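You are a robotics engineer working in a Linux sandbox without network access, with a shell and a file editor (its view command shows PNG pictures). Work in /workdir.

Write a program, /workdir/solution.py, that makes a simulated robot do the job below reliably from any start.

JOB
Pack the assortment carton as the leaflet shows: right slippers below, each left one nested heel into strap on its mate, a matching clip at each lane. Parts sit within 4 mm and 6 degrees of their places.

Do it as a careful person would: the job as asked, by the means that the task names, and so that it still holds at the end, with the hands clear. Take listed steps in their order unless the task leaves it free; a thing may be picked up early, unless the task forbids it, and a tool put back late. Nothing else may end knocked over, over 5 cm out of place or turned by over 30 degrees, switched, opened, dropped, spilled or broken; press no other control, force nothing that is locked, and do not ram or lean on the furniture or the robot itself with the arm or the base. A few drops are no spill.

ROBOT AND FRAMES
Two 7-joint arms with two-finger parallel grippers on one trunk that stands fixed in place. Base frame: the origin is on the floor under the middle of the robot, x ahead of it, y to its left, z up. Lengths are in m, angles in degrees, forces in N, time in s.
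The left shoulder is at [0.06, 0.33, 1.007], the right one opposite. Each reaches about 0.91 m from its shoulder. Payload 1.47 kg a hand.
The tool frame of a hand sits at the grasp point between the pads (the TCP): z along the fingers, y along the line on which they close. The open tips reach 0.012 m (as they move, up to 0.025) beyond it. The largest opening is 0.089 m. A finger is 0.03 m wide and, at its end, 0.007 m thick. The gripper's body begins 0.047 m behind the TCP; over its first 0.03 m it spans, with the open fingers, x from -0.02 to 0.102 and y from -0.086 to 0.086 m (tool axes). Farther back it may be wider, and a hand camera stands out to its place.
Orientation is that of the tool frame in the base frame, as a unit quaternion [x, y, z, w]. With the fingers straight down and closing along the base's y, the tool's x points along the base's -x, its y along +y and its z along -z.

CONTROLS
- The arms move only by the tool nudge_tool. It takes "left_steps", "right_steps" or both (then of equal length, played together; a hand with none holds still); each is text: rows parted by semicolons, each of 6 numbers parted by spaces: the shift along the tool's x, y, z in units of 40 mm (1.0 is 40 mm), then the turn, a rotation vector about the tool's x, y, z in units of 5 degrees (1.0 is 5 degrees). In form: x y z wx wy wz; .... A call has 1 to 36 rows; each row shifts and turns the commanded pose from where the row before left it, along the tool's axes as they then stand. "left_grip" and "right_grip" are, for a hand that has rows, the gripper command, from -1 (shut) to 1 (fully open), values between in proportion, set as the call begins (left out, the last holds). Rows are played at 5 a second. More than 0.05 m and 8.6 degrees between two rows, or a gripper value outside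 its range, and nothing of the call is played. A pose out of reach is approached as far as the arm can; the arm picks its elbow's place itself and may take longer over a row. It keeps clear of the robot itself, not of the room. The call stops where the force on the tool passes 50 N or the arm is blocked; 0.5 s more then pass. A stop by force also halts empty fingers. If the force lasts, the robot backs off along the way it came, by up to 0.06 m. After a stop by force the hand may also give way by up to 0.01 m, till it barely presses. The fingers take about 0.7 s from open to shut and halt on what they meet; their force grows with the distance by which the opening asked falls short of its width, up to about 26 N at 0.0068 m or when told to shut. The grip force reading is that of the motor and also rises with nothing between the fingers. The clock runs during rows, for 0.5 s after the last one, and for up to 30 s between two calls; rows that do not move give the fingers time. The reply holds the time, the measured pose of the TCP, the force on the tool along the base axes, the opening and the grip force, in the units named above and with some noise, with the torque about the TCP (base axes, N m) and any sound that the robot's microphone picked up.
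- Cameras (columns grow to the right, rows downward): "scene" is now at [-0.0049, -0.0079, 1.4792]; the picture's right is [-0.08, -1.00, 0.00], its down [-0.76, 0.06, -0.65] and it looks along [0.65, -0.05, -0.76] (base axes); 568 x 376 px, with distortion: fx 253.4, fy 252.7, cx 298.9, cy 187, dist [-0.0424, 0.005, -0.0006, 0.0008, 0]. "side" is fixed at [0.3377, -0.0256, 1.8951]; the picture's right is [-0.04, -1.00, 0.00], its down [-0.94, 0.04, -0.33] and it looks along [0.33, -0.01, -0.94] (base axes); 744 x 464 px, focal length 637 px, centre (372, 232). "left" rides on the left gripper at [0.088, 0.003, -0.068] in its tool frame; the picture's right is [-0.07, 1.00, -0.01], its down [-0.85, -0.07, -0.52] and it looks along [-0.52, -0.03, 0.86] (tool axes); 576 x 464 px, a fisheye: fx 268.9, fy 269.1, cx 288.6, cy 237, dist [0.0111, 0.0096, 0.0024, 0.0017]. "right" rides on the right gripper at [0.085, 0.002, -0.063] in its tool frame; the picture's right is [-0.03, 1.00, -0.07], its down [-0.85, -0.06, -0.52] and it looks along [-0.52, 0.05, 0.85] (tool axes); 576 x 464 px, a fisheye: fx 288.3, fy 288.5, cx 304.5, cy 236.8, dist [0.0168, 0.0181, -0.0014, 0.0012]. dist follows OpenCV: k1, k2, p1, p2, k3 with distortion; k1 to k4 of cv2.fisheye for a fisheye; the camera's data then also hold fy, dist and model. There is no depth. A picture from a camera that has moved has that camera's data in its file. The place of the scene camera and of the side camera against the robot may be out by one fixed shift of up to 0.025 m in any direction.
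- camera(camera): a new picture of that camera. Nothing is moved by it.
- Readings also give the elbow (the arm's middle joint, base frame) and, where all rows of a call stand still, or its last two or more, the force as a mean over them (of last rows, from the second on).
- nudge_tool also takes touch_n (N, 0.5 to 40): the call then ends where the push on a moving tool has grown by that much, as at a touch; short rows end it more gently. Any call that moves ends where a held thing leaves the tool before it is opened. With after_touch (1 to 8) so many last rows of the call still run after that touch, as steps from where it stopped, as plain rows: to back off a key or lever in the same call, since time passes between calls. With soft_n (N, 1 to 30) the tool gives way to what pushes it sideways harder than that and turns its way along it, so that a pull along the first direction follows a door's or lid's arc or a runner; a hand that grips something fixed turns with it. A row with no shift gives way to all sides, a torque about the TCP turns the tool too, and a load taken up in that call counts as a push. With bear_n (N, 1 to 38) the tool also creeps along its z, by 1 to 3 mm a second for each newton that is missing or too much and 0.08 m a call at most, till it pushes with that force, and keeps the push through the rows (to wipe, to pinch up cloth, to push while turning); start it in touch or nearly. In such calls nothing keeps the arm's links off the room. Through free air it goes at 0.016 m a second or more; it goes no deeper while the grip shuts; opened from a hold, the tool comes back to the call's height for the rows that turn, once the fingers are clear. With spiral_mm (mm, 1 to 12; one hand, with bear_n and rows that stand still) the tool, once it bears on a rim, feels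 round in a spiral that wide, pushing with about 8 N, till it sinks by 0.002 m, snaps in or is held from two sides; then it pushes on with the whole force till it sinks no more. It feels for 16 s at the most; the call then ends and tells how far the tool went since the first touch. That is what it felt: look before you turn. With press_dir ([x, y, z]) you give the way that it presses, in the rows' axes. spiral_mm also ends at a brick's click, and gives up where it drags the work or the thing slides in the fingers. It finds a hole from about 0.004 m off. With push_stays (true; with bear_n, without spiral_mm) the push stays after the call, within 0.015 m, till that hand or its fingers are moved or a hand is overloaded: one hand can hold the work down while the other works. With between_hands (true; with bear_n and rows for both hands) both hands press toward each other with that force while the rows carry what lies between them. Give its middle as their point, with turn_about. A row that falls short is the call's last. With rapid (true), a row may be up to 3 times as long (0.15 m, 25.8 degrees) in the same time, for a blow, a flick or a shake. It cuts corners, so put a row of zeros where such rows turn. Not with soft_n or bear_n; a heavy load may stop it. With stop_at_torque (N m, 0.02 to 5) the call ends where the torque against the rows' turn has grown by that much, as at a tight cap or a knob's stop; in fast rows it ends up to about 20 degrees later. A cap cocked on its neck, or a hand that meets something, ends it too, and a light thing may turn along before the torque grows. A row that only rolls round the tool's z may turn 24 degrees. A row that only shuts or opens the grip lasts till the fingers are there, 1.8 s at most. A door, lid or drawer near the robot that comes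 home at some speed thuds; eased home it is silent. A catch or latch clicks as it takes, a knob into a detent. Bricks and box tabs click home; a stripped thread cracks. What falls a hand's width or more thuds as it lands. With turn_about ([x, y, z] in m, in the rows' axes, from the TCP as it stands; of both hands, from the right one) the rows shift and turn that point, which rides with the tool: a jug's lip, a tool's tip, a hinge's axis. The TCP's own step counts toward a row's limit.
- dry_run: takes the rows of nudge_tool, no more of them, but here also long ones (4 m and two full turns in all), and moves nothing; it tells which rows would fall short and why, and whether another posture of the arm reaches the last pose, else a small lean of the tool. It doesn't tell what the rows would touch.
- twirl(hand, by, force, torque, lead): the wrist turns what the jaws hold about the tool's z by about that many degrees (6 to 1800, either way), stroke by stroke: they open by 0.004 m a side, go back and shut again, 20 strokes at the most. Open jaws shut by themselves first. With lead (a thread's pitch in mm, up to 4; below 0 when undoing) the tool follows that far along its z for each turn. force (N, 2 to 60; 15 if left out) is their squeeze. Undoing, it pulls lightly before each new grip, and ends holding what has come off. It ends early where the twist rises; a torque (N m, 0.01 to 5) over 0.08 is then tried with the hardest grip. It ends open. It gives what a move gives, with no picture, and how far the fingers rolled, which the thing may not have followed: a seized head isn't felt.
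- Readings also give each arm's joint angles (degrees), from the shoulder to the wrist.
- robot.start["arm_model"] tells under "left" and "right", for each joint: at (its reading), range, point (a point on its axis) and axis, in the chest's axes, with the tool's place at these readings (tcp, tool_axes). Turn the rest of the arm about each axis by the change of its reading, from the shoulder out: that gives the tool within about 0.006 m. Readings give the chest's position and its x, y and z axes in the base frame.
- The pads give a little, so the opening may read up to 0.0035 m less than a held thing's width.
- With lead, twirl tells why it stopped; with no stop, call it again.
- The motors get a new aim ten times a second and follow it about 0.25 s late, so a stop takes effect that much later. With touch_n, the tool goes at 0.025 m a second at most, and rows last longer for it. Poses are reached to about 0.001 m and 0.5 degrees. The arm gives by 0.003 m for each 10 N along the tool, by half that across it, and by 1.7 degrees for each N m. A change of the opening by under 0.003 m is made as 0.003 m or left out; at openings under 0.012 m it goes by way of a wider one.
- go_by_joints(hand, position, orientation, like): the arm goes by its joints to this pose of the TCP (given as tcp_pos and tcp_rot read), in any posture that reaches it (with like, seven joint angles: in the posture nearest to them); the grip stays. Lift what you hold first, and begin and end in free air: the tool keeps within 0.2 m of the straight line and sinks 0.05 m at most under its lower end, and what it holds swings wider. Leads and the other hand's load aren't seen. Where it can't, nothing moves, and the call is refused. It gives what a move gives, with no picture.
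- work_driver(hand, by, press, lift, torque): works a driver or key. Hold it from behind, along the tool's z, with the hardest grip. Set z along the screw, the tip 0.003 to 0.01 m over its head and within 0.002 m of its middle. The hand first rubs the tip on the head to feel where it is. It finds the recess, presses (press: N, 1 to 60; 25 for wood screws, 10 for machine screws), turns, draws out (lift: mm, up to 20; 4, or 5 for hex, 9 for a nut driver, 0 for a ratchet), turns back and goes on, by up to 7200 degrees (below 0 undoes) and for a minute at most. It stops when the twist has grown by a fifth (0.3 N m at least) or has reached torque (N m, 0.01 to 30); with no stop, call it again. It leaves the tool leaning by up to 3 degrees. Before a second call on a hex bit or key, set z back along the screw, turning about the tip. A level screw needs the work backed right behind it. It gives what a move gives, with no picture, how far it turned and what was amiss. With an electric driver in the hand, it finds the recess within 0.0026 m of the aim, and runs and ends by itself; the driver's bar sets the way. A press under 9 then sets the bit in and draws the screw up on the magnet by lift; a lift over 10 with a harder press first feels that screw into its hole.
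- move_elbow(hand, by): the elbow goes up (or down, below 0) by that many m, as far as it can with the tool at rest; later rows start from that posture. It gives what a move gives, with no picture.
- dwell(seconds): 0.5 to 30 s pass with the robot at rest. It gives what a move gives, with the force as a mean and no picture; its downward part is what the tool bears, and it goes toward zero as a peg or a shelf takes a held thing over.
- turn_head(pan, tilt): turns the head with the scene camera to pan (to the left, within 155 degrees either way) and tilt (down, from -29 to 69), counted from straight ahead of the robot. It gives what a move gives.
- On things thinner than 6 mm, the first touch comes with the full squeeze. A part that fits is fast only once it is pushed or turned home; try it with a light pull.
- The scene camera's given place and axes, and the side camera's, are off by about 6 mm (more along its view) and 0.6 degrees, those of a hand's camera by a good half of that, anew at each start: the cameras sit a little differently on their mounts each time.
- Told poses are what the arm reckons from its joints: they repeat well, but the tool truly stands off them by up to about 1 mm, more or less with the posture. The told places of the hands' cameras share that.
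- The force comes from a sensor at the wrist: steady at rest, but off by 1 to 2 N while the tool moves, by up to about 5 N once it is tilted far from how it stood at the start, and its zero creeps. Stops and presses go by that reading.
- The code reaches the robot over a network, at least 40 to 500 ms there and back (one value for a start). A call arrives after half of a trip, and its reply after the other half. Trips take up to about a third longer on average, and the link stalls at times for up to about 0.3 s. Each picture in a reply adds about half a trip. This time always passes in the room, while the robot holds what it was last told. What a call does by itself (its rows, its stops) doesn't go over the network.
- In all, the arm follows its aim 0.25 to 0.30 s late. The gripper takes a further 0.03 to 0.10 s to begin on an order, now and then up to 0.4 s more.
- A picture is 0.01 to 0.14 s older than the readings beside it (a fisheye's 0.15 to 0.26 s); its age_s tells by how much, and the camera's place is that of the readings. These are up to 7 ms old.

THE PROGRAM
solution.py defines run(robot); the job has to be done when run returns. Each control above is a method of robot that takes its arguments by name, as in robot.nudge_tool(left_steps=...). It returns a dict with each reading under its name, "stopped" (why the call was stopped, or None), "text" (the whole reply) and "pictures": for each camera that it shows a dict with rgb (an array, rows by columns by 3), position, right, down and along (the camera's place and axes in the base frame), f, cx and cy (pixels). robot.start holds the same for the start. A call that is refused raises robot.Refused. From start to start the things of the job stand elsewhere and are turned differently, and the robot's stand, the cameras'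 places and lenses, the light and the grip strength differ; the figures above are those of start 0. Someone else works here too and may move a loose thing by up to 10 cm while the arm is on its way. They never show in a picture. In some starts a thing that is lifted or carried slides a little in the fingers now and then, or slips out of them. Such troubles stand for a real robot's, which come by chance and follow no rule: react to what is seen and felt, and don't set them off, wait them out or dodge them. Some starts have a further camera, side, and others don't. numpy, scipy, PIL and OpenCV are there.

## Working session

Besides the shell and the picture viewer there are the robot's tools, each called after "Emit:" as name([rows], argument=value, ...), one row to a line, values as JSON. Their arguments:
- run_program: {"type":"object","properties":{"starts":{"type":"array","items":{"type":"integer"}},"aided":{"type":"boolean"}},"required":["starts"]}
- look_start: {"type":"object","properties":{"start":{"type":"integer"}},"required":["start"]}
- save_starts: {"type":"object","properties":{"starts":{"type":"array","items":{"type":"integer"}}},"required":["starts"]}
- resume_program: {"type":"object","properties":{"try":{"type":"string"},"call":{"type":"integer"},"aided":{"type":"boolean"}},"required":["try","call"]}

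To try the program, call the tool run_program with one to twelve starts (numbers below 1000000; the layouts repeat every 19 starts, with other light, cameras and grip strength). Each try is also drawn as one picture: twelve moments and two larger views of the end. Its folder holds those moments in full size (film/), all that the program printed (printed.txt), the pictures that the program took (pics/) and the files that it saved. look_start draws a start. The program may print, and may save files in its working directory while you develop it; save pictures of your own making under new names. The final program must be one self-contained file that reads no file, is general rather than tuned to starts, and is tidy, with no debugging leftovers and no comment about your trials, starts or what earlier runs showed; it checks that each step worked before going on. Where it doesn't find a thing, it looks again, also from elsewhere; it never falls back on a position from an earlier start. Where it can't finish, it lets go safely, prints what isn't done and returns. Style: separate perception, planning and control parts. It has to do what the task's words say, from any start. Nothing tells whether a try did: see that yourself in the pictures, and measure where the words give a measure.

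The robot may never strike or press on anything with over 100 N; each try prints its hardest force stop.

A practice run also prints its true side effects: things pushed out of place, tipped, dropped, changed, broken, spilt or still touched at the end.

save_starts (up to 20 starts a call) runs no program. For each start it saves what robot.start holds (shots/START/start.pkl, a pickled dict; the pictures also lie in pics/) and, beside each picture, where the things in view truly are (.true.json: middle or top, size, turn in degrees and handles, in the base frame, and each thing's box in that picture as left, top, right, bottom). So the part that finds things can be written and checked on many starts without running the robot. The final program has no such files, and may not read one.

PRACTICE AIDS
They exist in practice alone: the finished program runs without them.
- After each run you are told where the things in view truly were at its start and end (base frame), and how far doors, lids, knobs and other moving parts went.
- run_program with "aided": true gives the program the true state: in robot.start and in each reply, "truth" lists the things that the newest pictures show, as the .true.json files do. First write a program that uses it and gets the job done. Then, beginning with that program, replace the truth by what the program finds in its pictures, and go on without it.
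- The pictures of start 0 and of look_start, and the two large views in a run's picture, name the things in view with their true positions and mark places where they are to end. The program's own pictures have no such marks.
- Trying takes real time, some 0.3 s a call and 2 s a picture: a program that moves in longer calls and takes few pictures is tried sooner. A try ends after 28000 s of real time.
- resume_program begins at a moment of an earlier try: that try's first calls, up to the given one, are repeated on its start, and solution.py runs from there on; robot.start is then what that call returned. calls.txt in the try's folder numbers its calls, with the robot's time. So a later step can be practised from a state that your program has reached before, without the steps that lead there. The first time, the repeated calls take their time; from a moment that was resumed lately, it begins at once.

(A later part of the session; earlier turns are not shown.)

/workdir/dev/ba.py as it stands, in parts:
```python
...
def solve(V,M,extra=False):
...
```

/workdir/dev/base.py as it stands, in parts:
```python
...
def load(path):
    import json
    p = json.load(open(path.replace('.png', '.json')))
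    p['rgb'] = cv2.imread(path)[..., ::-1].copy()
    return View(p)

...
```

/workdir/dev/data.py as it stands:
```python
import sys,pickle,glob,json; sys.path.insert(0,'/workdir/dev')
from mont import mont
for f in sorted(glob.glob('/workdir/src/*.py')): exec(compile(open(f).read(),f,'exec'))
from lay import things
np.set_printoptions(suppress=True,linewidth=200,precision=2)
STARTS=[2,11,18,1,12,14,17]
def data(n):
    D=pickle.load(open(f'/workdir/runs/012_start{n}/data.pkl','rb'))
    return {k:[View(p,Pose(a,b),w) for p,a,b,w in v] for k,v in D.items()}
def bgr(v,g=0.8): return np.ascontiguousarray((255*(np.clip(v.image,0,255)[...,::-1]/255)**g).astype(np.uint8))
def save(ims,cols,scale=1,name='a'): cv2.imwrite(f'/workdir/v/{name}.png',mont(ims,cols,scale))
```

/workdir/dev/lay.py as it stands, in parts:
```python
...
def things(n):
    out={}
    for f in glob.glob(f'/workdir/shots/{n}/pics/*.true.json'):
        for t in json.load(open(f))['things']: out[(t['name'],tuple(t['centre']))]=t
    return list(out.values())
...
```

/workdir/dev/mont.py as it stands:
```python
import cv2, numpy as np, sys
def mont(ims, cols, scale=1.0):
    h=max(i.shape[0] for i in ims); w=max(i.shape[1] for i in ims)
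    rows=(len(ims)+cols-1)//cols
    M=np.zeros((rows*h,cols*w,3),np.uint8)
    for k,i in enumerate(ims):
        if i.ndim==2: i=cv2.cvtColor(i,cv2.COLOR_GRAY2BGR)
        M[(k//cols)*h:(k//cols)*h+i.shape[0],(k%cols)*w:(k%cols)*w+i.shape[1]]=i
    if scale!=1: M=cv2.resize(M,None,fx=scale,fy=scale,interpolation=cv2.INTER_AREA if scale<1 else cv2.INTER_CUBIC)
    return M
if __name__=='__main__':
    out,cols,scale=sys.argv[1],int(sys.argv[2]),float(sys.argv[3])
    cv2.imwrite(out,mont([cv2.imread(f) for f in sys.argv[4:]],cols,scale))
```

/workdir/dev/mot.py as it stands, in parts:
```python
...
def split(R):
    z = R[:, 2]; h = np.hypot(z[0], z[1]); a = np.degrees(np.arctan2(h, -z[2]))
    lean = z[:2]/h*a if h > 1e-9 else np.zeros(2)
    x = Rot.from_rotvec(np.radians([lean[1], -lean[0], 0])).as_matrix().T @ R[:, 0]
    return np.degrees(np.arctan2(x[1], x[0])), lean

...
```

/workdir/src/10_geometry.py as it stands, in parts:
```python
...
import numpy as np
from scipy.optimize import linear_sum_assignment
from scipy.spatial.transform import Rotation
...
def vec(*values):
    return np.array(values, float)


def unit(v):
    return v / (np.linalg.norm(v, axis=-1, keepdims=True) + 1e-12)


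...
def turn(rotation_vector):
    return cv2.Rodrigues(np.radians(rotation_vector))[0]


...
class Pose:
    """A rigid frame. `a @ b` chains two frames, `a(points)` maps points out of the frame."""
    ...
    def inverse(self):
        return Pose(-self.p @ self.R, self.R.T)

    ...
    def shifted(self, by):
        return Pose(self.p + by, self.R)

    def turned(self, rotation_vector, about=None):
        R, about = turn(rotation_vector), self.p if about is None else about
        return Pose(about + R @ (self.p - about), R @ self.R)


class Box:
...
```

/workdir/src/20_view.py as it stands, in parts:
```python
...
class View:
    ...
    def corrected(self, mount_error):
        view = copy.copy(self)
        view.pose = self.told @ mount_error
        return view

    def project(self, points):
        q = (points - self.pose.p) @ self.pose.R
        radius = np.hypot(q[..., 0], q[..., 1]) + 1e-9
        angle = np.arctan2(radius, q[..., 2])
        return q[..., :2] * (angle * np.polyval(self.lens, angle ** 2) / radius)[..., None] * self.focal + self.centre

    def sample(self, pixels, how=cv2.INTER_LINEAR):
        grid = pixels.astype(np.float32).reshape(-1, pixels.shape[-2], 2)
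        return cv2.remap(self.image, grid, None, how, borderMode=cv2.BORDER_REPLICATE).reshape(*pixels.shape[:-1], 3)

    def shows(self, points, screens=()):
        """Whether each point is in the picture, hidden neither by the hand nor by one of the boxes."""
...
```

View /workdir/v/a.png

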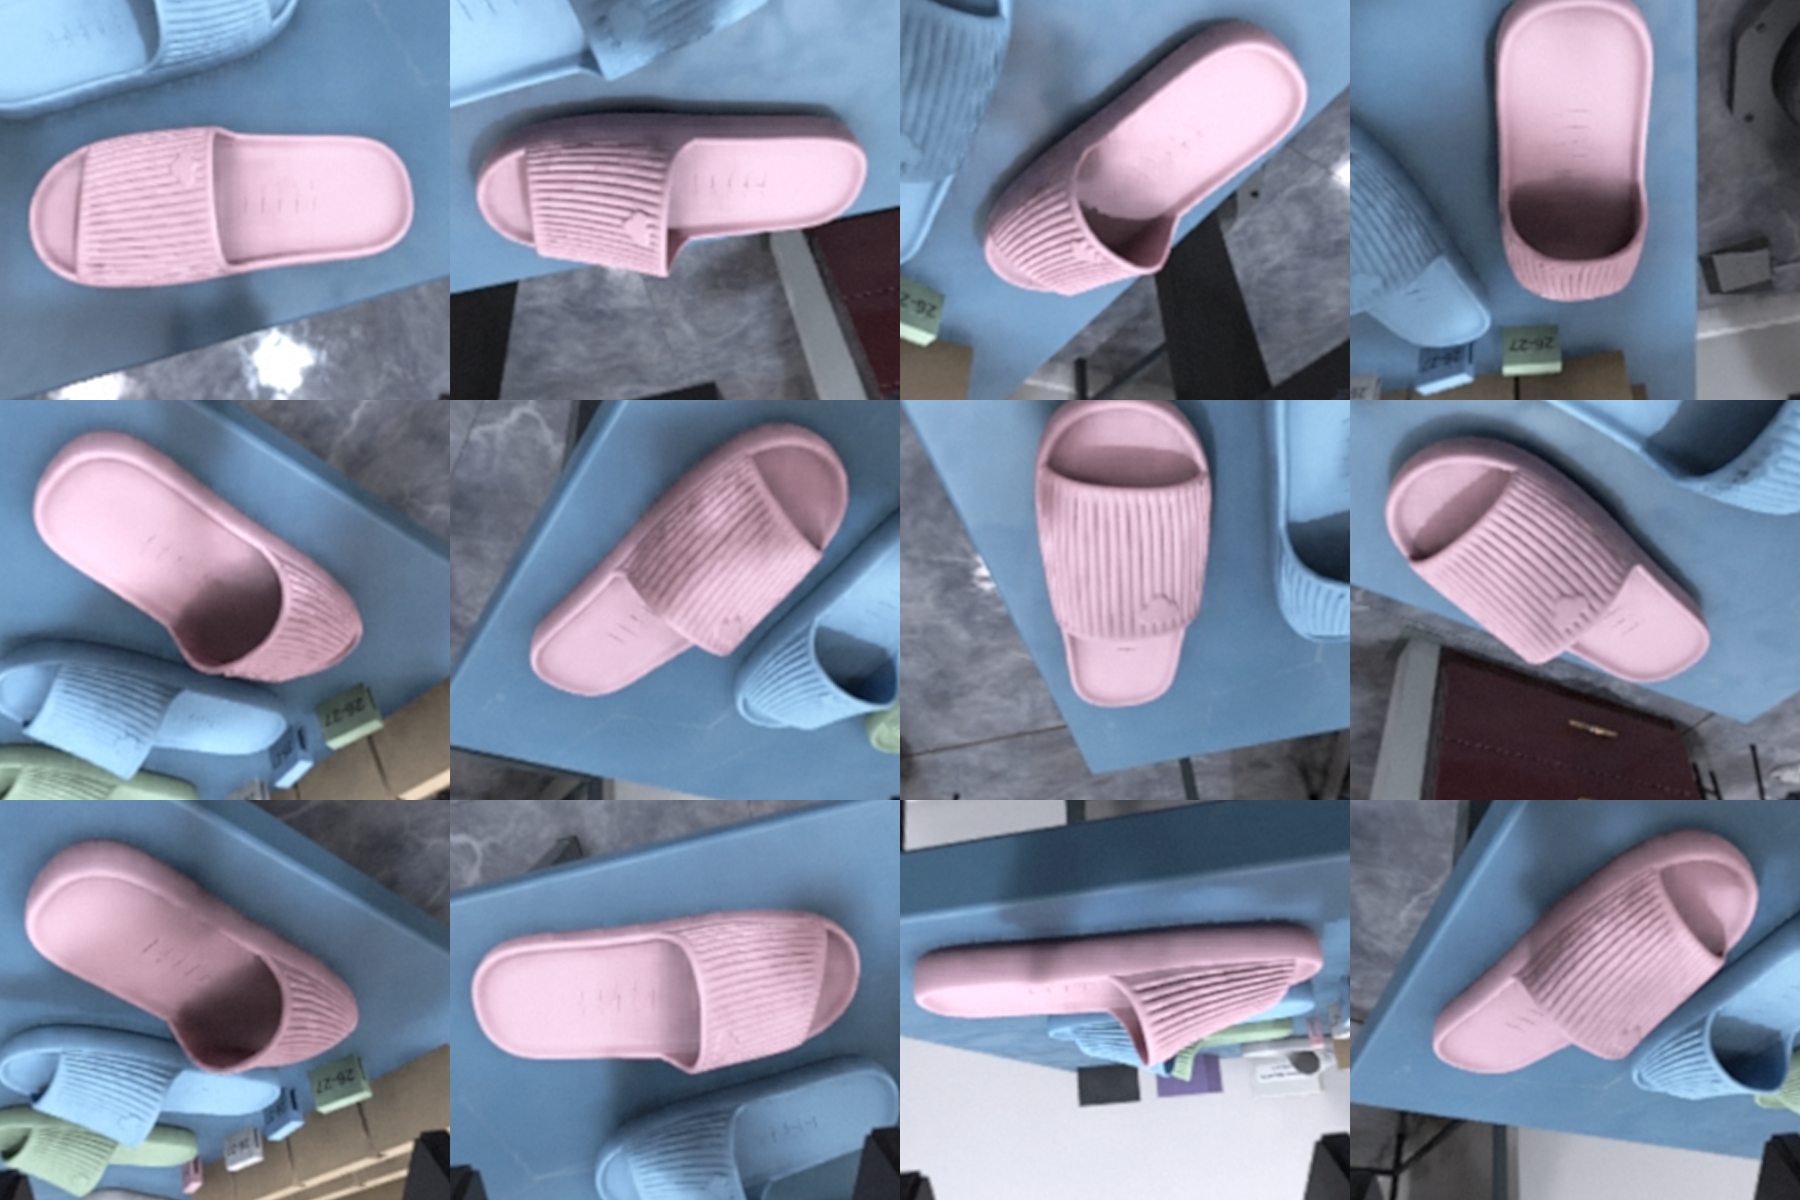

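```bash
cd /workdir && cat > src/15_shapes.py <<'E'


# ======================================================================================================
# The parts
# ======================================================================================================

CARTON_SIZE, WALL, FLOOR = vec(280.1, 297.6, 68.5), 3.3, 4.0
END_PIECE_SIZE, GROOVE = vec(290.0, 15.3, 46.0), 9.3
DIVIDER_SIZE = vec(260.0, 3.0, 57.0)
SLIPPER_SIZE = vec(61.0, 154.0, 46.0)
CLIP_SIZE = vec(32.0, 10.0, 25.0)
LANE_PITCH = 73.4
COLOURS = ('pink', 'green', 'blue', 'white')

# A right slipper with its toe toward +y: the sole's outline, its wall as (inset, height at the heel, height at
# the toe), and the strap's arches at the rear, in the middle and at the front.
SOLE = ((0, -77), (17, -71.5), (24.8, -55), (26.8, -25), (28.8, 5), (30.2, 35), (24.5, 58), (11, 72.5), (-3, 76.5), (-18, 71), (-28, 55), (-30.2, 30), (-28.3, 0), (-25.5, -28), (-24.3, -55), (-17, -71.5))
SOLE_WALL = ((4.5, 1.0, 1.5), (0.8, 5.5, 5.5), (0.0, 13.0, 11.0), (2.0, 18.0, 15.0))
STRAP = (((-27.5, -4, 18), (-24.5, 3, 34), (-14, 5, 43.5), (0, 5.5, 45.5), (13, 5, 43), (23.5, 3, 34), (28, -4, 18)),
         ((-29.8, 30, 17), (-25.5, 30, 28), (-14, 30, 36), (0, 30, 38), (13, 30, 35), (24, 30, 27.5), (29.8, 30, 17)),
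         ((-25, 61, 16), (-21, 60, 22), (-12, 59, 26), (0, 58, 27), (11, 56.5, 25), (20, 55.5, 21), (24.5, 55, 16)))


def dotted(line, spacing=3.0):
    """Evenly spaced points along a polyline, with its direction at each."""
    line = np.asarray(line, float)
    steps = np.diff(line, axis=0)
    length = np.r_[0, np.cumsum(np.linalg.norm(steps, axis=1))]
    count = max(1, int(length[-1] / spacing))
    at = (np.arange(count) + 0.5) * length[-1] / count
    index = np.searchsorted(length, at) - 1
    directions = unit(steps[index])
    return line[index] + directions * (at - length[index])[:, None], directions


def closed(loop):
    return np.concatenate([loop, loop[:1]])


def corners(size):
    return np.array(list(itertools.product((-0.5, 0.5), (-0.5, 0.5), (0, 1)))) * size


def top_loop(size):
    """The top face's edge, anticlockwise."""
    return closed(vec((-0.5, -0.5, 1), (0.5, -0.5, 1), (0.5, 0.5, 1), (-0.5, 0.5, 1)) * size)


class Shape:
    """The edges by which a thing is seen. Its origin is the middle of its underside.

    plan: level loops that are searched for. If `lit`, they bound a top face that is lighter than what is beside it.
    solids: convex point sets whose joint silhouette shows. creases: (line, direction from which it shows).
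    """

    def __init__(self, size, plan, lit=False, solids=(), creases=(), period=180, spacing=3.0):
        self.size, self.lit, self.solids, self.period, self.spacing = size, lit, solids, period, spacing
        self.plan = [np.concatenate(part) for part in zip(*(dotted(loop, spacing) for loop in plan))]
        self.creases = [dotted(line, spacing) + (facing,) for line, facing in creases]

    def edges(self, eye):
        """Points, directions and `lit` marks of the edges that show from the eye."""
        found = [self.plan] if self.lit and eye[2] > self.size[2] else []
        lit_count = sum(len(points) for points, _ in found)
        for points, directions, facing in self.creases:
            shown = (eye - points) @ facing > 0
            found.append((points[shown], directions[shown]))
        forward = unit(Z * self.size[2] / 2 - eye)
        across = np.linalg.svd(forward[None])[2][1:]

        def flat(points):
            return ((points - eye) @ across.T / ((points - eye) @ forward)[:, None]).astype(np.float32)

        rims = [closed(solid[cv2.convexHull(flat(solid), returnPoints=False)[:, 0]]) for solid in self.solids]
        for rim in rims:
            points, directions = dotted(rim, self.spacing)
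            shown = points[:, 2] < self.size[2] + (-2 if lit_count else 2)
            for other in (flat(r) for r in rims if r is not rim):
                inward = unit(np.diff(other, axis=0))[:, ::-1] * (-1, 1)
                shown &= ((flat(points)[:, None] - other[:-1]) * inward).sum(-1).min(1) < 0
            found.append((points[shown], directions[shown]))
        points, directions = (np.concatenate(part) for part in zip(*found))
        return points, directions, np.arange(len(points)) < lit_count


def end_piece_shape():
    """Its three grooves face -y."""
    loop, (_, thickness, height) = top_loop(END_PIECE_SIZE), END_PIECE_SIZE
    notches = [(k * LANE_PITCH + dx * GROOVE, dy * GROOVE - thickness / 2, height)
               for k in (-1, 0, 1) for dx, dy in ((-0.5, 0), (-0.5, 1), (0.5, 1), (0.5, 0))]
    return Shape(END_PIECE_SIZE, [np.r_[loop[:1], notches, loop[1:]]], True, [corners(END_PIECE_SIZE)], period=360)


def slipper_shape(mirror):
    curve = CubicSpline(np.arange(len(SOLE) + 1), closed(vec(*SOLE)), bc_type='periodic')
    at = np.arange(0, len(SOLE), 0.25)
    outline, inward = curve(at), unit(curve(at, 1))[:, ::-1] * (-1, 1)
    flip = vec(mirror, 1, 1)
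    rings = [np.c_[outline + inward * inset, np.interp(outline[:, 1], (-77, 77), heights)] * flip
             for inset, *heights in SOLE_WALL]
    rear, middle, front = (CubicSpline(np.arange(7), arch)(np.linspace(0, 6, 19)) * flip for arch in STRAP)
    creases = [(rear[3:-3], vec(0, 1, 0.2)), (rear[3:-3] * (0.92, 1, 0.94), vec(0, -1, -0.2)),
               (front[3:-3], vec(0, -1, 0.2)), (front[3:-3] * (0.94, 1, 0.92), vec(0, 1, -0.2))]
    return Shape(SLIPPER_SIZE, [closed(rings[2])], False, [np.concatenate(rings), np.r_[rear, middle, front]],
                 creases, period=360)


def plain_block(size):
    return Shape(size, [top_loop(size)], False, [corners(size)], [(top_loop(size), Z)], spacing=1.5)


CARTON = Shape(CARTON_SIZE, [top_loop(CARTON_SIZE), top_loop(CARTON_SIZE - 2 * WALL * (X + Y))[::-1]], True,
               spacing=6.0)
END_PIECE = end_piece_shape()
DIVIDER = Shape(DIVIDER_SIZE, [top_loop(DIVIDER_SIZE)], True, [corners(DIVIDER_SIZE)])
RIGHT_SLIPPER, LEFT_SLIPPER = slipper_shape(1), slipper_shape(-1)
CLIP = plain_block(CLIP_SIZE)


class Thing:
    """A shape at a pose, with how well it matched the pictures (0 to 1)."""

    def __init__(self, shape, pose, scale, match=0.0):
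        self.shape, self.pose, self.scale, self.match = shape, pose, scale, match
        self.colour = None

    def at(self, *point):
        """A point given in the measures of a set of scale 1."""
        return self.pose(vec(*point) * self.scale)

    def moved(self, pose):
        thing = copy.copy(self)
        thing.pose = pose
        return thing

    def box(self, low=None, high=None):
        if low is None:
            low, high = corners(self.shape.size)[[0, -1]]
        return Box(self.pose, vec(*low) * self.scale, vec(*high) * self.scale)

    def boxes(self):
        """The room that it takes up."""
        if self.shape is CARTON:
            x, y, z = corners(CARTON_SIZE)[-1]
            return [self.box((-x, -y, 0), (WALL - x, y, z)), self.box((x - WALL, -y, 0), (x, y, z)),
                    self.box((-x, -y, 0), (x, WALL - y, z)), self.box((-x, y - WALL, 0), (x, y, z))]
        if self.shape in (RIGHT_SLIPPER, LEFT_SLIPPER):
            return [self.box((-27, -75, 0), (27, 75, 17)), self.box((-29, 0, 0), (29, 55, 30)),
                    self.box((-21, 4, 0), (21, 32, 45))]
        return [self.box()]
E
sed -i 's/^from scipy.optimize import linear_sum_assignment/from scipy.interpolate import CubicSpline\nfrom scipy.optimize import linear_sum_assignment/' src/10_geometry.py
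cat > src/25_fit.py <<'E'


# What a fit may change, as the spread of: shift (3), turn (3), scale in percent, camera shift (3), camera turn (3).
ON_LEVEL = vec(20, 20, 0.3, 0, 0, 10, 0, 0, 0, 0, 0, 0, 0)
UPRIGHT = vec(20, 20, 5, 0, 0, 10, 0, 0, 0, 0, 0, 0, 0)
ANY_POSE = vec(20, 20, 5, 5, 5, 10, 0, 0, 0, 0, 0, 0, 0)
ANY_SIZE = vec(20, 20, 20, 0, 0, 10, 5, 0, 0, 0, 0, 0, 0)
MOUNT = vec(0, 0, 0, 0, 0, 0, 0, 4, 4, 4, 0.6, 0.6, 0.6)


def nearest_edges(view, points, directions, lit, reach):
    """Looks across each projected edge point for the best edge within `reach` pixels.

    Returns the normals in the picture, the edges' offsets along them and the edges' strengths (0 to 1).
    """
    pixels = view.project(points)
    along = unit(view.project(points + directions) - pixels)
    normals = along[:, ::-1] * (1, -1)
    offsets = np.arange(-reach - 1, reach + 1.1, 0.5)
    lines = pixels[:, None] + offsets[:, None] * normals[:, None]
    colours = view.sample(np.stack([lines + k * along[:, None] for k in (-1, 0, 1)]), cv2.INTER_CUBIC).mean(0)
    change = colours[:, 2:] - colours[:, :-2]
    hue_change = change - change.mean(-1, keepdims=True)
    slope = np.where(lit[:, None], change @ vec(1.6, 0.6, -0.8), np.linalg.norm(change + 1.5 * hue_change, axis=-1))
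    slope /= 1 + colours.mean((1, 2))[:, None] / 100
    before, here, after, offsets = slope[:, :-2], slope[:, 1:-1], slope[:, 2:], offsets[2:-2]
    peaks = np.where((here > before) & (here >= after), np.maximum(here, 0), 0)
    best = np.arange(len(points)), np.argmax(peaks * np.exp(-0.7 * (offsets / reach) ** 2), axis=1)
    fraction = (before[best] - after[best]) / np.minimum(before[best] - 2 * here[best] + after[best], -1e-6)
    return normals, offsets[best[1]] + 0.25 * np.clip(fraction, -1, 1), peaks[best] ** 2 / (peaks[best] ** 2 + 16)


def edge_evidence(thing, view, screens, reach):
    points, directions, lit = thing.shape.edges(thing.pose.inverse(view.pose.p) / thing.scale)
    placed = thing.pose(points * thing.scale)
    seen = view.shows(placed, screens)
    if seen.sum() < 5:
        return None
    return (placed[seen],) + nearest_edges(view, placed[seen], directions[seen] @ thing.pose.R.T, lit[seen], reach)


def match_of(thing, views, screens=()):
    """The share of the thing's visible edges that the pictures confirm."""
    votes = [np.zeros(10)]
    for view in views:
        evidence = edge_evidence(thing, view, screens, 3)
        if evidence:
            points, _, offsets, strengths = evidence
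            tolerance = np.hypot(0.6, 0.5 * view.focal[0] / np.linalg.norm(points - view.pose.p, axis=1))
            votes.append(strengths * np.exp(-0.5 * (offsets / tolerance) ** 2))
    return np.concatenate(votes).mean()


def fit(thing, views, spread, screens=(), reaches=(6, 4, 3, 2, 2)):
    """Moves the thing until its edges lie on those of the pictures.

    Returns the thing and the views; these have changed if the spread lets the camera's mount change.
    """
    free = np.flatnonzero(spread)
    total = np.zeros(len(free))
    thing, views = copy.copy(thing), [copy.copy(view) for view in views]
    for reach in reaches:
        rows, errors, weights = [], [], []
        pivot = thing.at(0, 0, thing.shape.size[2] / 2)
        for view in views:
            evidence = edge_evidence(thing, view, screens, reach)
            if not evidence:
                continue
            points, normals, offsets, strengths = evidence
            gain = ((view.project(points + 0.1 * np.eye(3)[:, None]) - view.project(points)) * normals).sum(-1).T * 10
            rows.append(np.c_[gain, np.radians(np.cross(points - pivot, gain)),
                              ((points - pivot) * gain).sum(1) / 100, -gain @ view.pose.R,
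                              -np.radians(np.cross(points - view.pose.p, gain)) @ view.pose.R][:, free])
            errors.append(offsets)
            weights.append(strengths)
        if not rows:
            break
        rows, errors, weights = np.concatenate(rows), np.concatenate(errors), np.concatenate(weights)
        step = np.zeros(len(free))
        for width in reach * vec(0.8, 0.5, 0.3, 0.2, 0.2):
            weighted = rows.T * weights / (1 + ((errors - rows @ step) / width) ** 2) ** 2
            step = np.linalg.solve(weighted @ rows + np.diag(spread[free] ** -2.0),
                                   weighted @ errors - total / spread[free] ** 2)
        total += step
        change = np.zeros(len(spread))
        change[free] = step
        thing.pose = thing.pose.shifted((thing.pose.p - pivot) * change[6] / 100)
        thing.pose = thing.pose.turned(change[3:6], pivot).shifted(change[:3])
        thing.scale *= 1 + change[6] / 100
        for view in views:
            view.pose = view.pose @ Pose(change[7:10], turn(change[10:]))
    thing.match = match_of(thing, views, screens)
    return thing, views


class Chart:
    """A level grid over a stretch of the table, on which the pictures' edges are laid over each other."""

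    def __init__(self, views, low, high, height, cell):
        self.low, self.cell, self.height = vec(*low), cell, height
        x, y = np.meshgrid(*(np.arange(a, b, cell) for a, b in zip(low, high)), indexing='ij')
        points = np.stack([x, y, np.full_like(x, height)], -1)
        edges, count = 0, 0.3
        for view in views:
            seen = cv2.resize(view.shows(points[::4, ::4]).astype(np.float32), x.shape[::-1])[..., None] > 0.99
            picture = cv2.GaussianBlur(view.sample(view.project(points)), (0, 0), 0.6)
            gain = 1 / (1 + picture.mean(-1, keepdims=True) / 100)
            gx, gy = (g * gain for g in np.gradient(picture + 1.5 * (picture - picture.mean(-1, keepdims=True)),
                                                    axis=(0, 1)))
            energy = (gx ** 2 + gy ** 2).sum(-1, keepdims=True) + 80
            light = np.stack([gx[..., 0], gy[..., 0]], -1)
            edges = edges + seen * np.dstack([np.dstack([(gx ** 2 - gy ** 2).sum(-1), 2 * (gx * gy).sum(-1)]) / energy,
                                              light / np.sqrt((light ** 2).sum(-1, keepdims=True) + 30)])
            count = count + seen
        self.edges = (edges / count).astype(np.float32)

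    def search(self, shape, scale, count, blur, yaws=None):
        """The places where the shape's plan fits best."""
        points, directions = shape.plan
        radius = np.linalg.norm(points[:, :2], axis=1).max() * scale
        if yaws is None:
            yaws = np.arange(0, shape.period, min(10, np.degrees(1.6 * max(blur, self.cell) / radius)))
        layers = cv2.split(cv2.GaussianBlur(self.edges, (0, 0), blur / self.cell))[2 * shape.lit:][:2]
        half = int(radius / self.cell) + 2
        best, best_yaw = np.full(layers[0].shape, -1, np.float32), np.zeros(layers[0].shape)
        for yaw in yaws:
            R = turn(Z * yaw)
            cells, (dx, dy, _) = (points @ R.T)[:, :2] * scale / self.cell + half, R @ directions.T
            score = 0
            for layer, weights in zip(layers, (-dy, dx) if shape.lit else (dy ** 2 - dx ** 2, -2 * dx * dy)):
                kernel = np.zeros((2 * half + 1,) * 2, np.float32)
                for corner in itertools.product((0, 1), repeat=2):
                    near = cells.astype(int) + corner
                    np.add.at(kernel, tuple(near.T), weights * (1 - abs(near - cells)).prod(1) / len(points))
                score = score + cv2.filter2D(layer, -1, kernel, borderType=cv2.BORDER_CONSTANT)
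            best_yaw[score > best] = yaw
            best = np.maximum(best, score)
        peaks = np.argwhere((best == cv2.dilate(best, np.ones((7, 7)))) & (best > 0.05))
        peaks = peaks[np.argsort(-best[tuple(peaks.T)])[:count]]
        return [Thing(shape, Pose(np.r_[self.low + peak * self.cell, self.height - points[0, 2] * scale],
                                  yaw=best_yaw[tuple(peak)]), scale, best[tuple(peak)]) for peak in peaks]


def best_of(things):
    return max(things, key=lambda thing: thing.match, default=None)


def find_carton(views):
    """The carton, of unknown size and at an unknown height, and the error in the mount of the views' camera."""
    guesses = []
    for rim in np.arange(770, 845, 8):
        chart = Chart(views, (420, -380), (1000, 330), rim, 3.0)
        for scale in (0.94, 0.97, 1.0, 1.03, 1.06):
            guesses += chart.search(plain_block(CARTON_SIZE), scale, 2, 3.0, np.arange(-16, 17, 2))
    fits = []
    for guess in sorted(guesses, key=lambda thing: -thing.match)[:8]:
        carton, _ = fit(Thing(CARTON, guess.pose, guess.scale), views, ANY_SIZE, reaches=(6, 5))
        fits.append(fit(carton, views, ANY_SIZE + MOUNT, reaches=(5, 4, 3, 2, 2)))
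    carton, views = max(fits, key=lambda found: found[0].match)
    return carton, views[0].told.inverse @ views[0].pose
E
cat >> dev/data.py <<'E'
def draw(im,v,t,col=(0,0,255),screens=(),k=1):
    P,_,_=t.shape.edges(t.pose.inverse(v.pose.p)/t.scale); P=t.pose(P*t.scale); P=P[v.shows(P,screens)]
    for q in v.project(P): cv2.circle(im,tuple((((q+.5)*k-.5)*16).astype(int)),8,col,-1,cv2.LINE_AA,4)
def rv(R): return Rotation.from_matrix(R).as_rotvec(degrees=True)
E
cd dev; cat > t1.py <<'E'
from data import *
import time; C={}
for n in STARTS:
    D=data(n); T=things(n); e=[t for t in T if 'piece' in t['name']][0]
    for s in ('right','left'):
        if (n,s)==(14,'right'): continue
        t0=time.time(); c,m=find_carton(D[s,'cal']); C[n,s]=(c.pose.p,c.pose.R,c.scale,m.p,m.R)
        print(n,s[0],c.pose.p,'%.2f s%.4f m%.2f'%(c.pose.yaw,c.scale,c.match),m.p,rv(m.R),'true z',e['foot_top_z'][0],'s%.3f'%(e['size'][0]/.29),'%.0fs'%(time.time()-t0))
pickle.dump(C,open('cal.pkl','wb'))
E
python t1.py
```

```text
2 r [ 694.01 -110.    739.38] -5.98 s1.0352 m0.82 [-1.09  1.33 -0.59] [ 0.    0.25 -0.3 ] true z 0.74 s1.028 6s
2 l [ 693.68 -109.3   739.28] -5.96 s1.0291 m0.89 [ 5.69  2.87 -1.64] [-0.17  0.01  0.01] true z 0.74 s1.028 6s
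11 r [686.8  -71.84 732.54] -3.60 s0.9797 m0.75 [ 0.8   1.   -1.67] [-0.26  0.33  0.13] true z 0.732 s0.972 6s
11 l [686.48 -71.75 732.85] -3.61 s0.9739 m0.83 [ 3.31 -2.45 -2.65] [ 0.11  0.07 -0.29] true z 0.732 s0.972 6s
18 r [684.69 -67.52 735.35] -5.45 s1.0026 m0.93 [ 3.8  -4.44  1.35] [-0.23 -0.02  0.22] true z 0.735 s1.003 6s
18 l [684.59 -67.7  734.04] -5.45 s1.0050 m0.81 [1.77 1.47 3.83] [-0.    0.07 -0.19] true z 0.735 s1.003 6s
1 r [668.7  -93.73 760.56] -5.27 s0.9305 m0.73 [-0.06  0.04  0.04] [0.11 0.22 0.18] true z 0.736 s0.983 6s
1 l [683.02 -69.34 736.59] -5.44 s0.9856 m0.86 [ 2.45 -0.32 -0.61] [ 0.29 -0.18  0.72] true z 0.736 s0.983 6s
12 r [699.21  41.52 743.55] 3.36 s0.9879 m0.92 [-5.37 -0.54  0.9 ] [ 0.57 -0.07  0.52] true z 0.744 s0.990 6s
12 l [700.07  41.64 743.02] 3.73 s0.9985 m0.74 [0.32 0.36 1.03] [-0.06  0.21 -0.1 ] true z 0.744 s0.990 6s
14 l [689.69 -30.19 745.72] -1.70 s1.0101 m0.82 [-0.53  2.46 -0.07] [-0.5   0.08  0.18] true z 0.746 s1.014 6s
17 r [ 708.02 -106.44  735.42] -7.83 s0.9873 m0.87 [-0.93  0.12  1.25] [-0.11 -0.11  0.29] true z 0.735 s0.990 6s
17 l [ 708.82 -105.96  735.33] -7.76 s0.9821 m0.81 [ 0.44  0.91 -3.72] [-0.18  0.1  -0.09] true z 0.735 s0.990 6s
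```

```bash
cd /workdir/dev; cat >> data.py <<'E'
def cal(n):
    C=pickle.load(open('/workdir/dev/cal.pkl','rb')); D=data(n)
    return {s:Thing(CARTON,Pose(*C[n,s][:2]),C[n,s][2]) for s in ('left','right') if (n,s) in C},{k:[v.corrected(Pose(*C[n,k[0]][3:])) for v in V] for k,V in D.items() if (n,k[0]) in C}
def crop(v,ts,c=None,r=150,k=2,screens=(),g=.8):
    im=cv2.resize(bgr(v,g),None,fx=k,fy=k,interpolation=cv2.INTER_CUBIC)
    for t in ts: draw(im,v,t,k=k,screens=screens)
    q=v.project(ts[0].at(0,0,ts[0].shape.size[2]*.7) if c is None else c)*k
    return cv2.getRectSubPix(im,(int(2*r*k),int(2*r*k)),tuple(np.round(q)+.5))
E
python - <<'E'
from data import *
ims=[]
for n,s in ((11,'right'),(1,'right'),(12,'left')):
    c,D=cal(n); ims+=[crop(D[s,'cal'][i],[c[s]],r=200,k=1.6) for i in (0,1)]
save(ims[::2]+ims[1::2],3)
E
```

```text
(no output)
```

View /workdir/v/a.png

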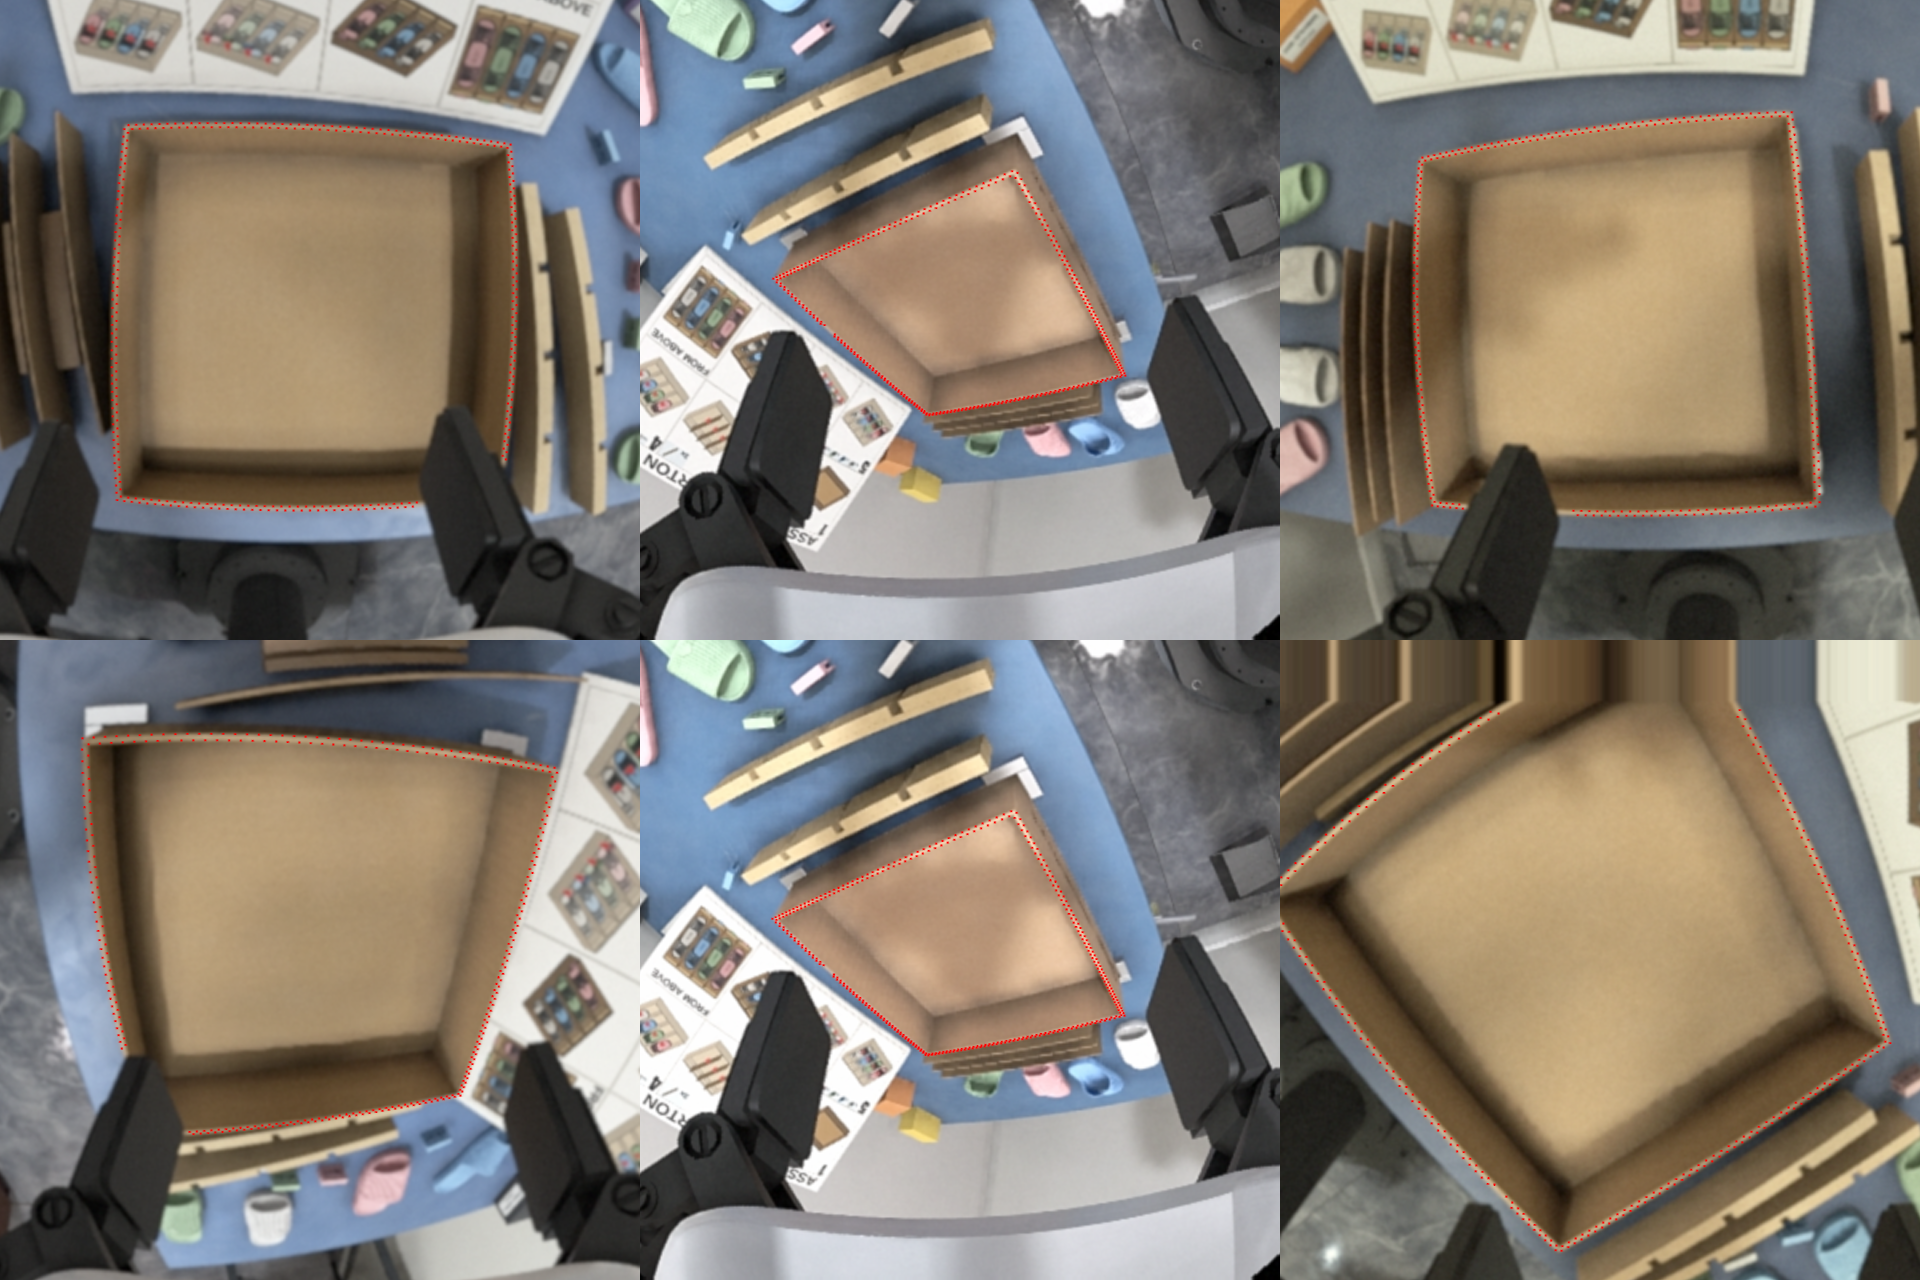

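```bash
cd /workdir/dev; cat > t2.py <<'E'
from data import *
from scipy.optimize import least_squares
for n in STARTS:
    c,D=cal(n); e=[t for t in things(n) if 'piece' in t['name']][0]
    for s in c:
        if (n,s)==(1,'right'): continue
        V=D[s,'cal']; t=c[s]
        print(n,s[0],np.array([match_of(t,[v]) for v in V]),np.array([np.linalg.norm((v.hand.inverse@v.told).p-(V[3].hand.inverse@V[3].told).p) for v in V]))
        E=[(v,)+edge_evidence(t,v,(),3) for v in V]; E=[(v,P,N,v.project(P)+N*o[:,None],w) for v,P,N,o,w in E]
        def res(x):
            x=np.r_[x,np.zeros(15-len(x))]; o=[]
            for v,P,N,q,w in E:
                u=copy.copy(v); u.pose=v.pose@Pose(x[5:8],turn(x[8:11])); u.focal=v.focal*(1+x[12]/100); u.centre=v.centre+x[13:15]
                piv=t.at(0,0,68.5); Q=(P-piv)@turn(Z*x[3]).T*(1+x[4]/100)+piv+x[:3]
                o.append((((u.project(Q)-q)*N).sum(1)+x[11])*w)
            return np.concatenate(o)
        for k in (12,15):
            r=least_squares(res,np.zeros(k),loss='cauchy',f_scale=.3); print('     ',r.x,'%.4f/%.3f'%(t.scale*(1+r.x[4]/100),e['size'][0]/.29),'%.3f'%np.median(abs(r.fun)))
E
python t2.py | sed 's/  */ /g'
```

```text
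2 l [0.9 0.82 0.84 0.86 0.89 0.9 ] [0.15 0.26 0.4 0. 0.16 0.37]
 [-0.07 -0.14 0.12 0.01 0.13 -0.03 0.12 -0.46 0. 0.01 -0.01 -0.12] 1.0304/1.028 0.127
 [ 0. -0.01 -0.02 0.03 -0.08 -0.04 -0.1 -0.23 0.06 0.05 -0.04 -0.12 0.16 0.15 -0.42] 1.0282/1.028 0.126
2 r [0.84 0.73 0.88 0.73 0.76 0.89] [0.65 0.5 0.34 0. 0.59 0.15]
 [-0.18 0.14 0.02 -0.12 -0.23 0.08 0.13 0.62 0.01 -0.01 0.13 -0.19] 1.0328/1.028 0.114
 [-0.11 0.22 -0.09 -0.08 -0.35 0.1 0.03 0.53 0.06 0.14 0.09 -0.19 0.15 0.76 -0.35] 1.0316/1.028 0.115
11 l [0.87 0.82 0.8 0.85 0.79 0.71] [0.43 0.2 0.24 0. 0.42 0.33]
 [-0.02 -0.06 -0.08 -0.02 0.12 -0.07 -0.13 -0.28 -0.03 0.02 0.02 -0.11] 0.9751/0.972 0.172
 [ 0.01 0.02 -0.21 -0.06 -0.03 -0.6 -0.64 -0.07 0.35 -0.53 0.05 -0.12 0.12 -3.31 -2.37] 0.9736/0.972 0.163
11 r [0.77 0.62 0.83 0.64 0.81 0.75] [0.99 0.29 0.35 0. 0.66 0.59]
 [ 0.05 -0.07 -0.21 0.12 -0.1 -0.19 0.08 0.29 -0.01 0.04 -0.14 -0.31] 0.9788/0.972 0.159
 [-0.08 -0.2 0.12 0.11 0.31 0.33 0.31 0.59 -0.05 0.25 -0.12 -0.31 -0.55 1.53 0.38] 0.9828/0.972 0.153
18 l [0.85 0.78 0.75 0.83 0.79 0.78] [0.32 0.45 0.35 0. 0.37 0.26]
 [ 0.05 0.07 0.31 0.1 -0.51 -0.19 0.15 1.13 -0.01 0.05 -0.12 -0.25] 0.9999/1.003 0.168
 [-0.05 0.02 0.52 0.07 -0.15 0.06 -0.1 1.06 0.29 0.21 -0.09 -0.25 -0.34 1. -1.68] 1.0034/1.003 0.164
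18 r [0.93 0.83 0.93 0.87 0.93 0.93] [0.26 0.18 0.46 0. 0.39 0.28]
 [-0.01 0.04 0.02 -0.03 -0.05 0.02 -0.09 0.11 -0.02 -0. 0.03 -0.03] 1.0021/1.003 0.114
 [-0.07 -0.01 0.17 -0.05 0.15 -0.08 -0.34 0.21 0.11 -0.06 0.04 -0.04 -0.24 -0.33 -0.82] 1.0041/1.003 0.114
1 l [0.91 0.73 0.79 0.86 0.87 0.86] [0.53 0.14 0.28 0. 0.28 0.2 ]
 [ 0.07 -0.04 -0.01 0.01 0.05 0.06 0.08 -0.15 0.03 -0.01 -0.03 -0.08] 0.9862/0.983 0.192
 [-0.1 -0.08 0.2 -0.08 0.55 -0.15 -0.29 -0.33 0.47 -0.34 0.04 -0.08 -0.43 -1.67 -2.37] 0.9910/0.983 0.181
12 l [0.73 0.79 0.81 0.71 0.67 0.65] [0.68 0.76 0.73 0. 0.57 0.49]
 [ 0.15 -0.11 -0.66 -0.08 -0.42 0.2 -0.87 1.45 -0.15 -0.08 0.09 -0.42] 0.9942/0.990 0.182
 [ 0.22 -0.32 -0.79 -0.11 -0.69 -0.05 -0.93 1.78 -0.2 -0.25 0.13 -0.41 0.18 -1.09 0.19] 0.9916/0.990 0.180
12 r [0.93 0.89 0.88 0.88 0.92 0.89] [0.15 0.43 0.14 0. 0.31 0.21]
 [ 0.02 0.07 0.02 -0.02 0.07 0.12 0.06 -0.18 0.01 -0.02 0.02 -0.08] 0.9886/0.990 0.151
 [ 0.02 0.23 0.13 -0.03 0.21 0.29 0.4 -0.09 -0.26 0.33 0.02 -0.08 -0.17 1.96 1.63] 0.9900/0.990 0.144
14 l [0.85 0.81 0.77 0.84 0.79 0.76] [0.13 0.34 0.45 0. 0.31 0.27]
 [ 0. 0.03 -0.21 -0.1 -0.12 -0.19 -0.11 0.39 -0.03 0.03 0.12 -0.19] 1.0089/1.014 0.156
 [-0.02 0.02 -0.12 -0.09 0. -0.22 -0.39 0.39 0.2 -0.01 0.1 -0.19 -0.13 -0.23 -1.41] 1.0101/1.014 0.153
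17 l [0.84 0.77 0.69 0.78 0.85 0.8 ] [0.62 0.18 0.26 0. 0.5 0.54]
 [-0.09 -0.23 0.06 -0.01 0.32 0.15 -0.12 -1.04 -0.04 -0.02 0.01 -0.22] 0.9853/0.990 0.153
 [-0.17 -0.52 0.26 -0.11 0.81 0.22 -0.21 -1.4 0.24 -0.21 0.08 -0.22 -0.37 -0.82 -1.44] 0.9901/0.990 0.147
17 r [0.92 0.74 0.88 0.76 0.91 0.89] [0.37 0.26 0.16 0. 0.49 0.3 ]
 [ 0.04 0. -0. 0.02 -0.01 -0.03 0.04 0.06 0.01 0.01 -0.02 -0.03] 0.9872/0.990 0.138
 [-0.03 -0.06 0.14 -0. 0.05 -0.28 0.3 -0.01 -0.1 -0.26 0.01 -0.03 -0.07 -1.5 0.7 ] 0.9878/0.990 0.140
```

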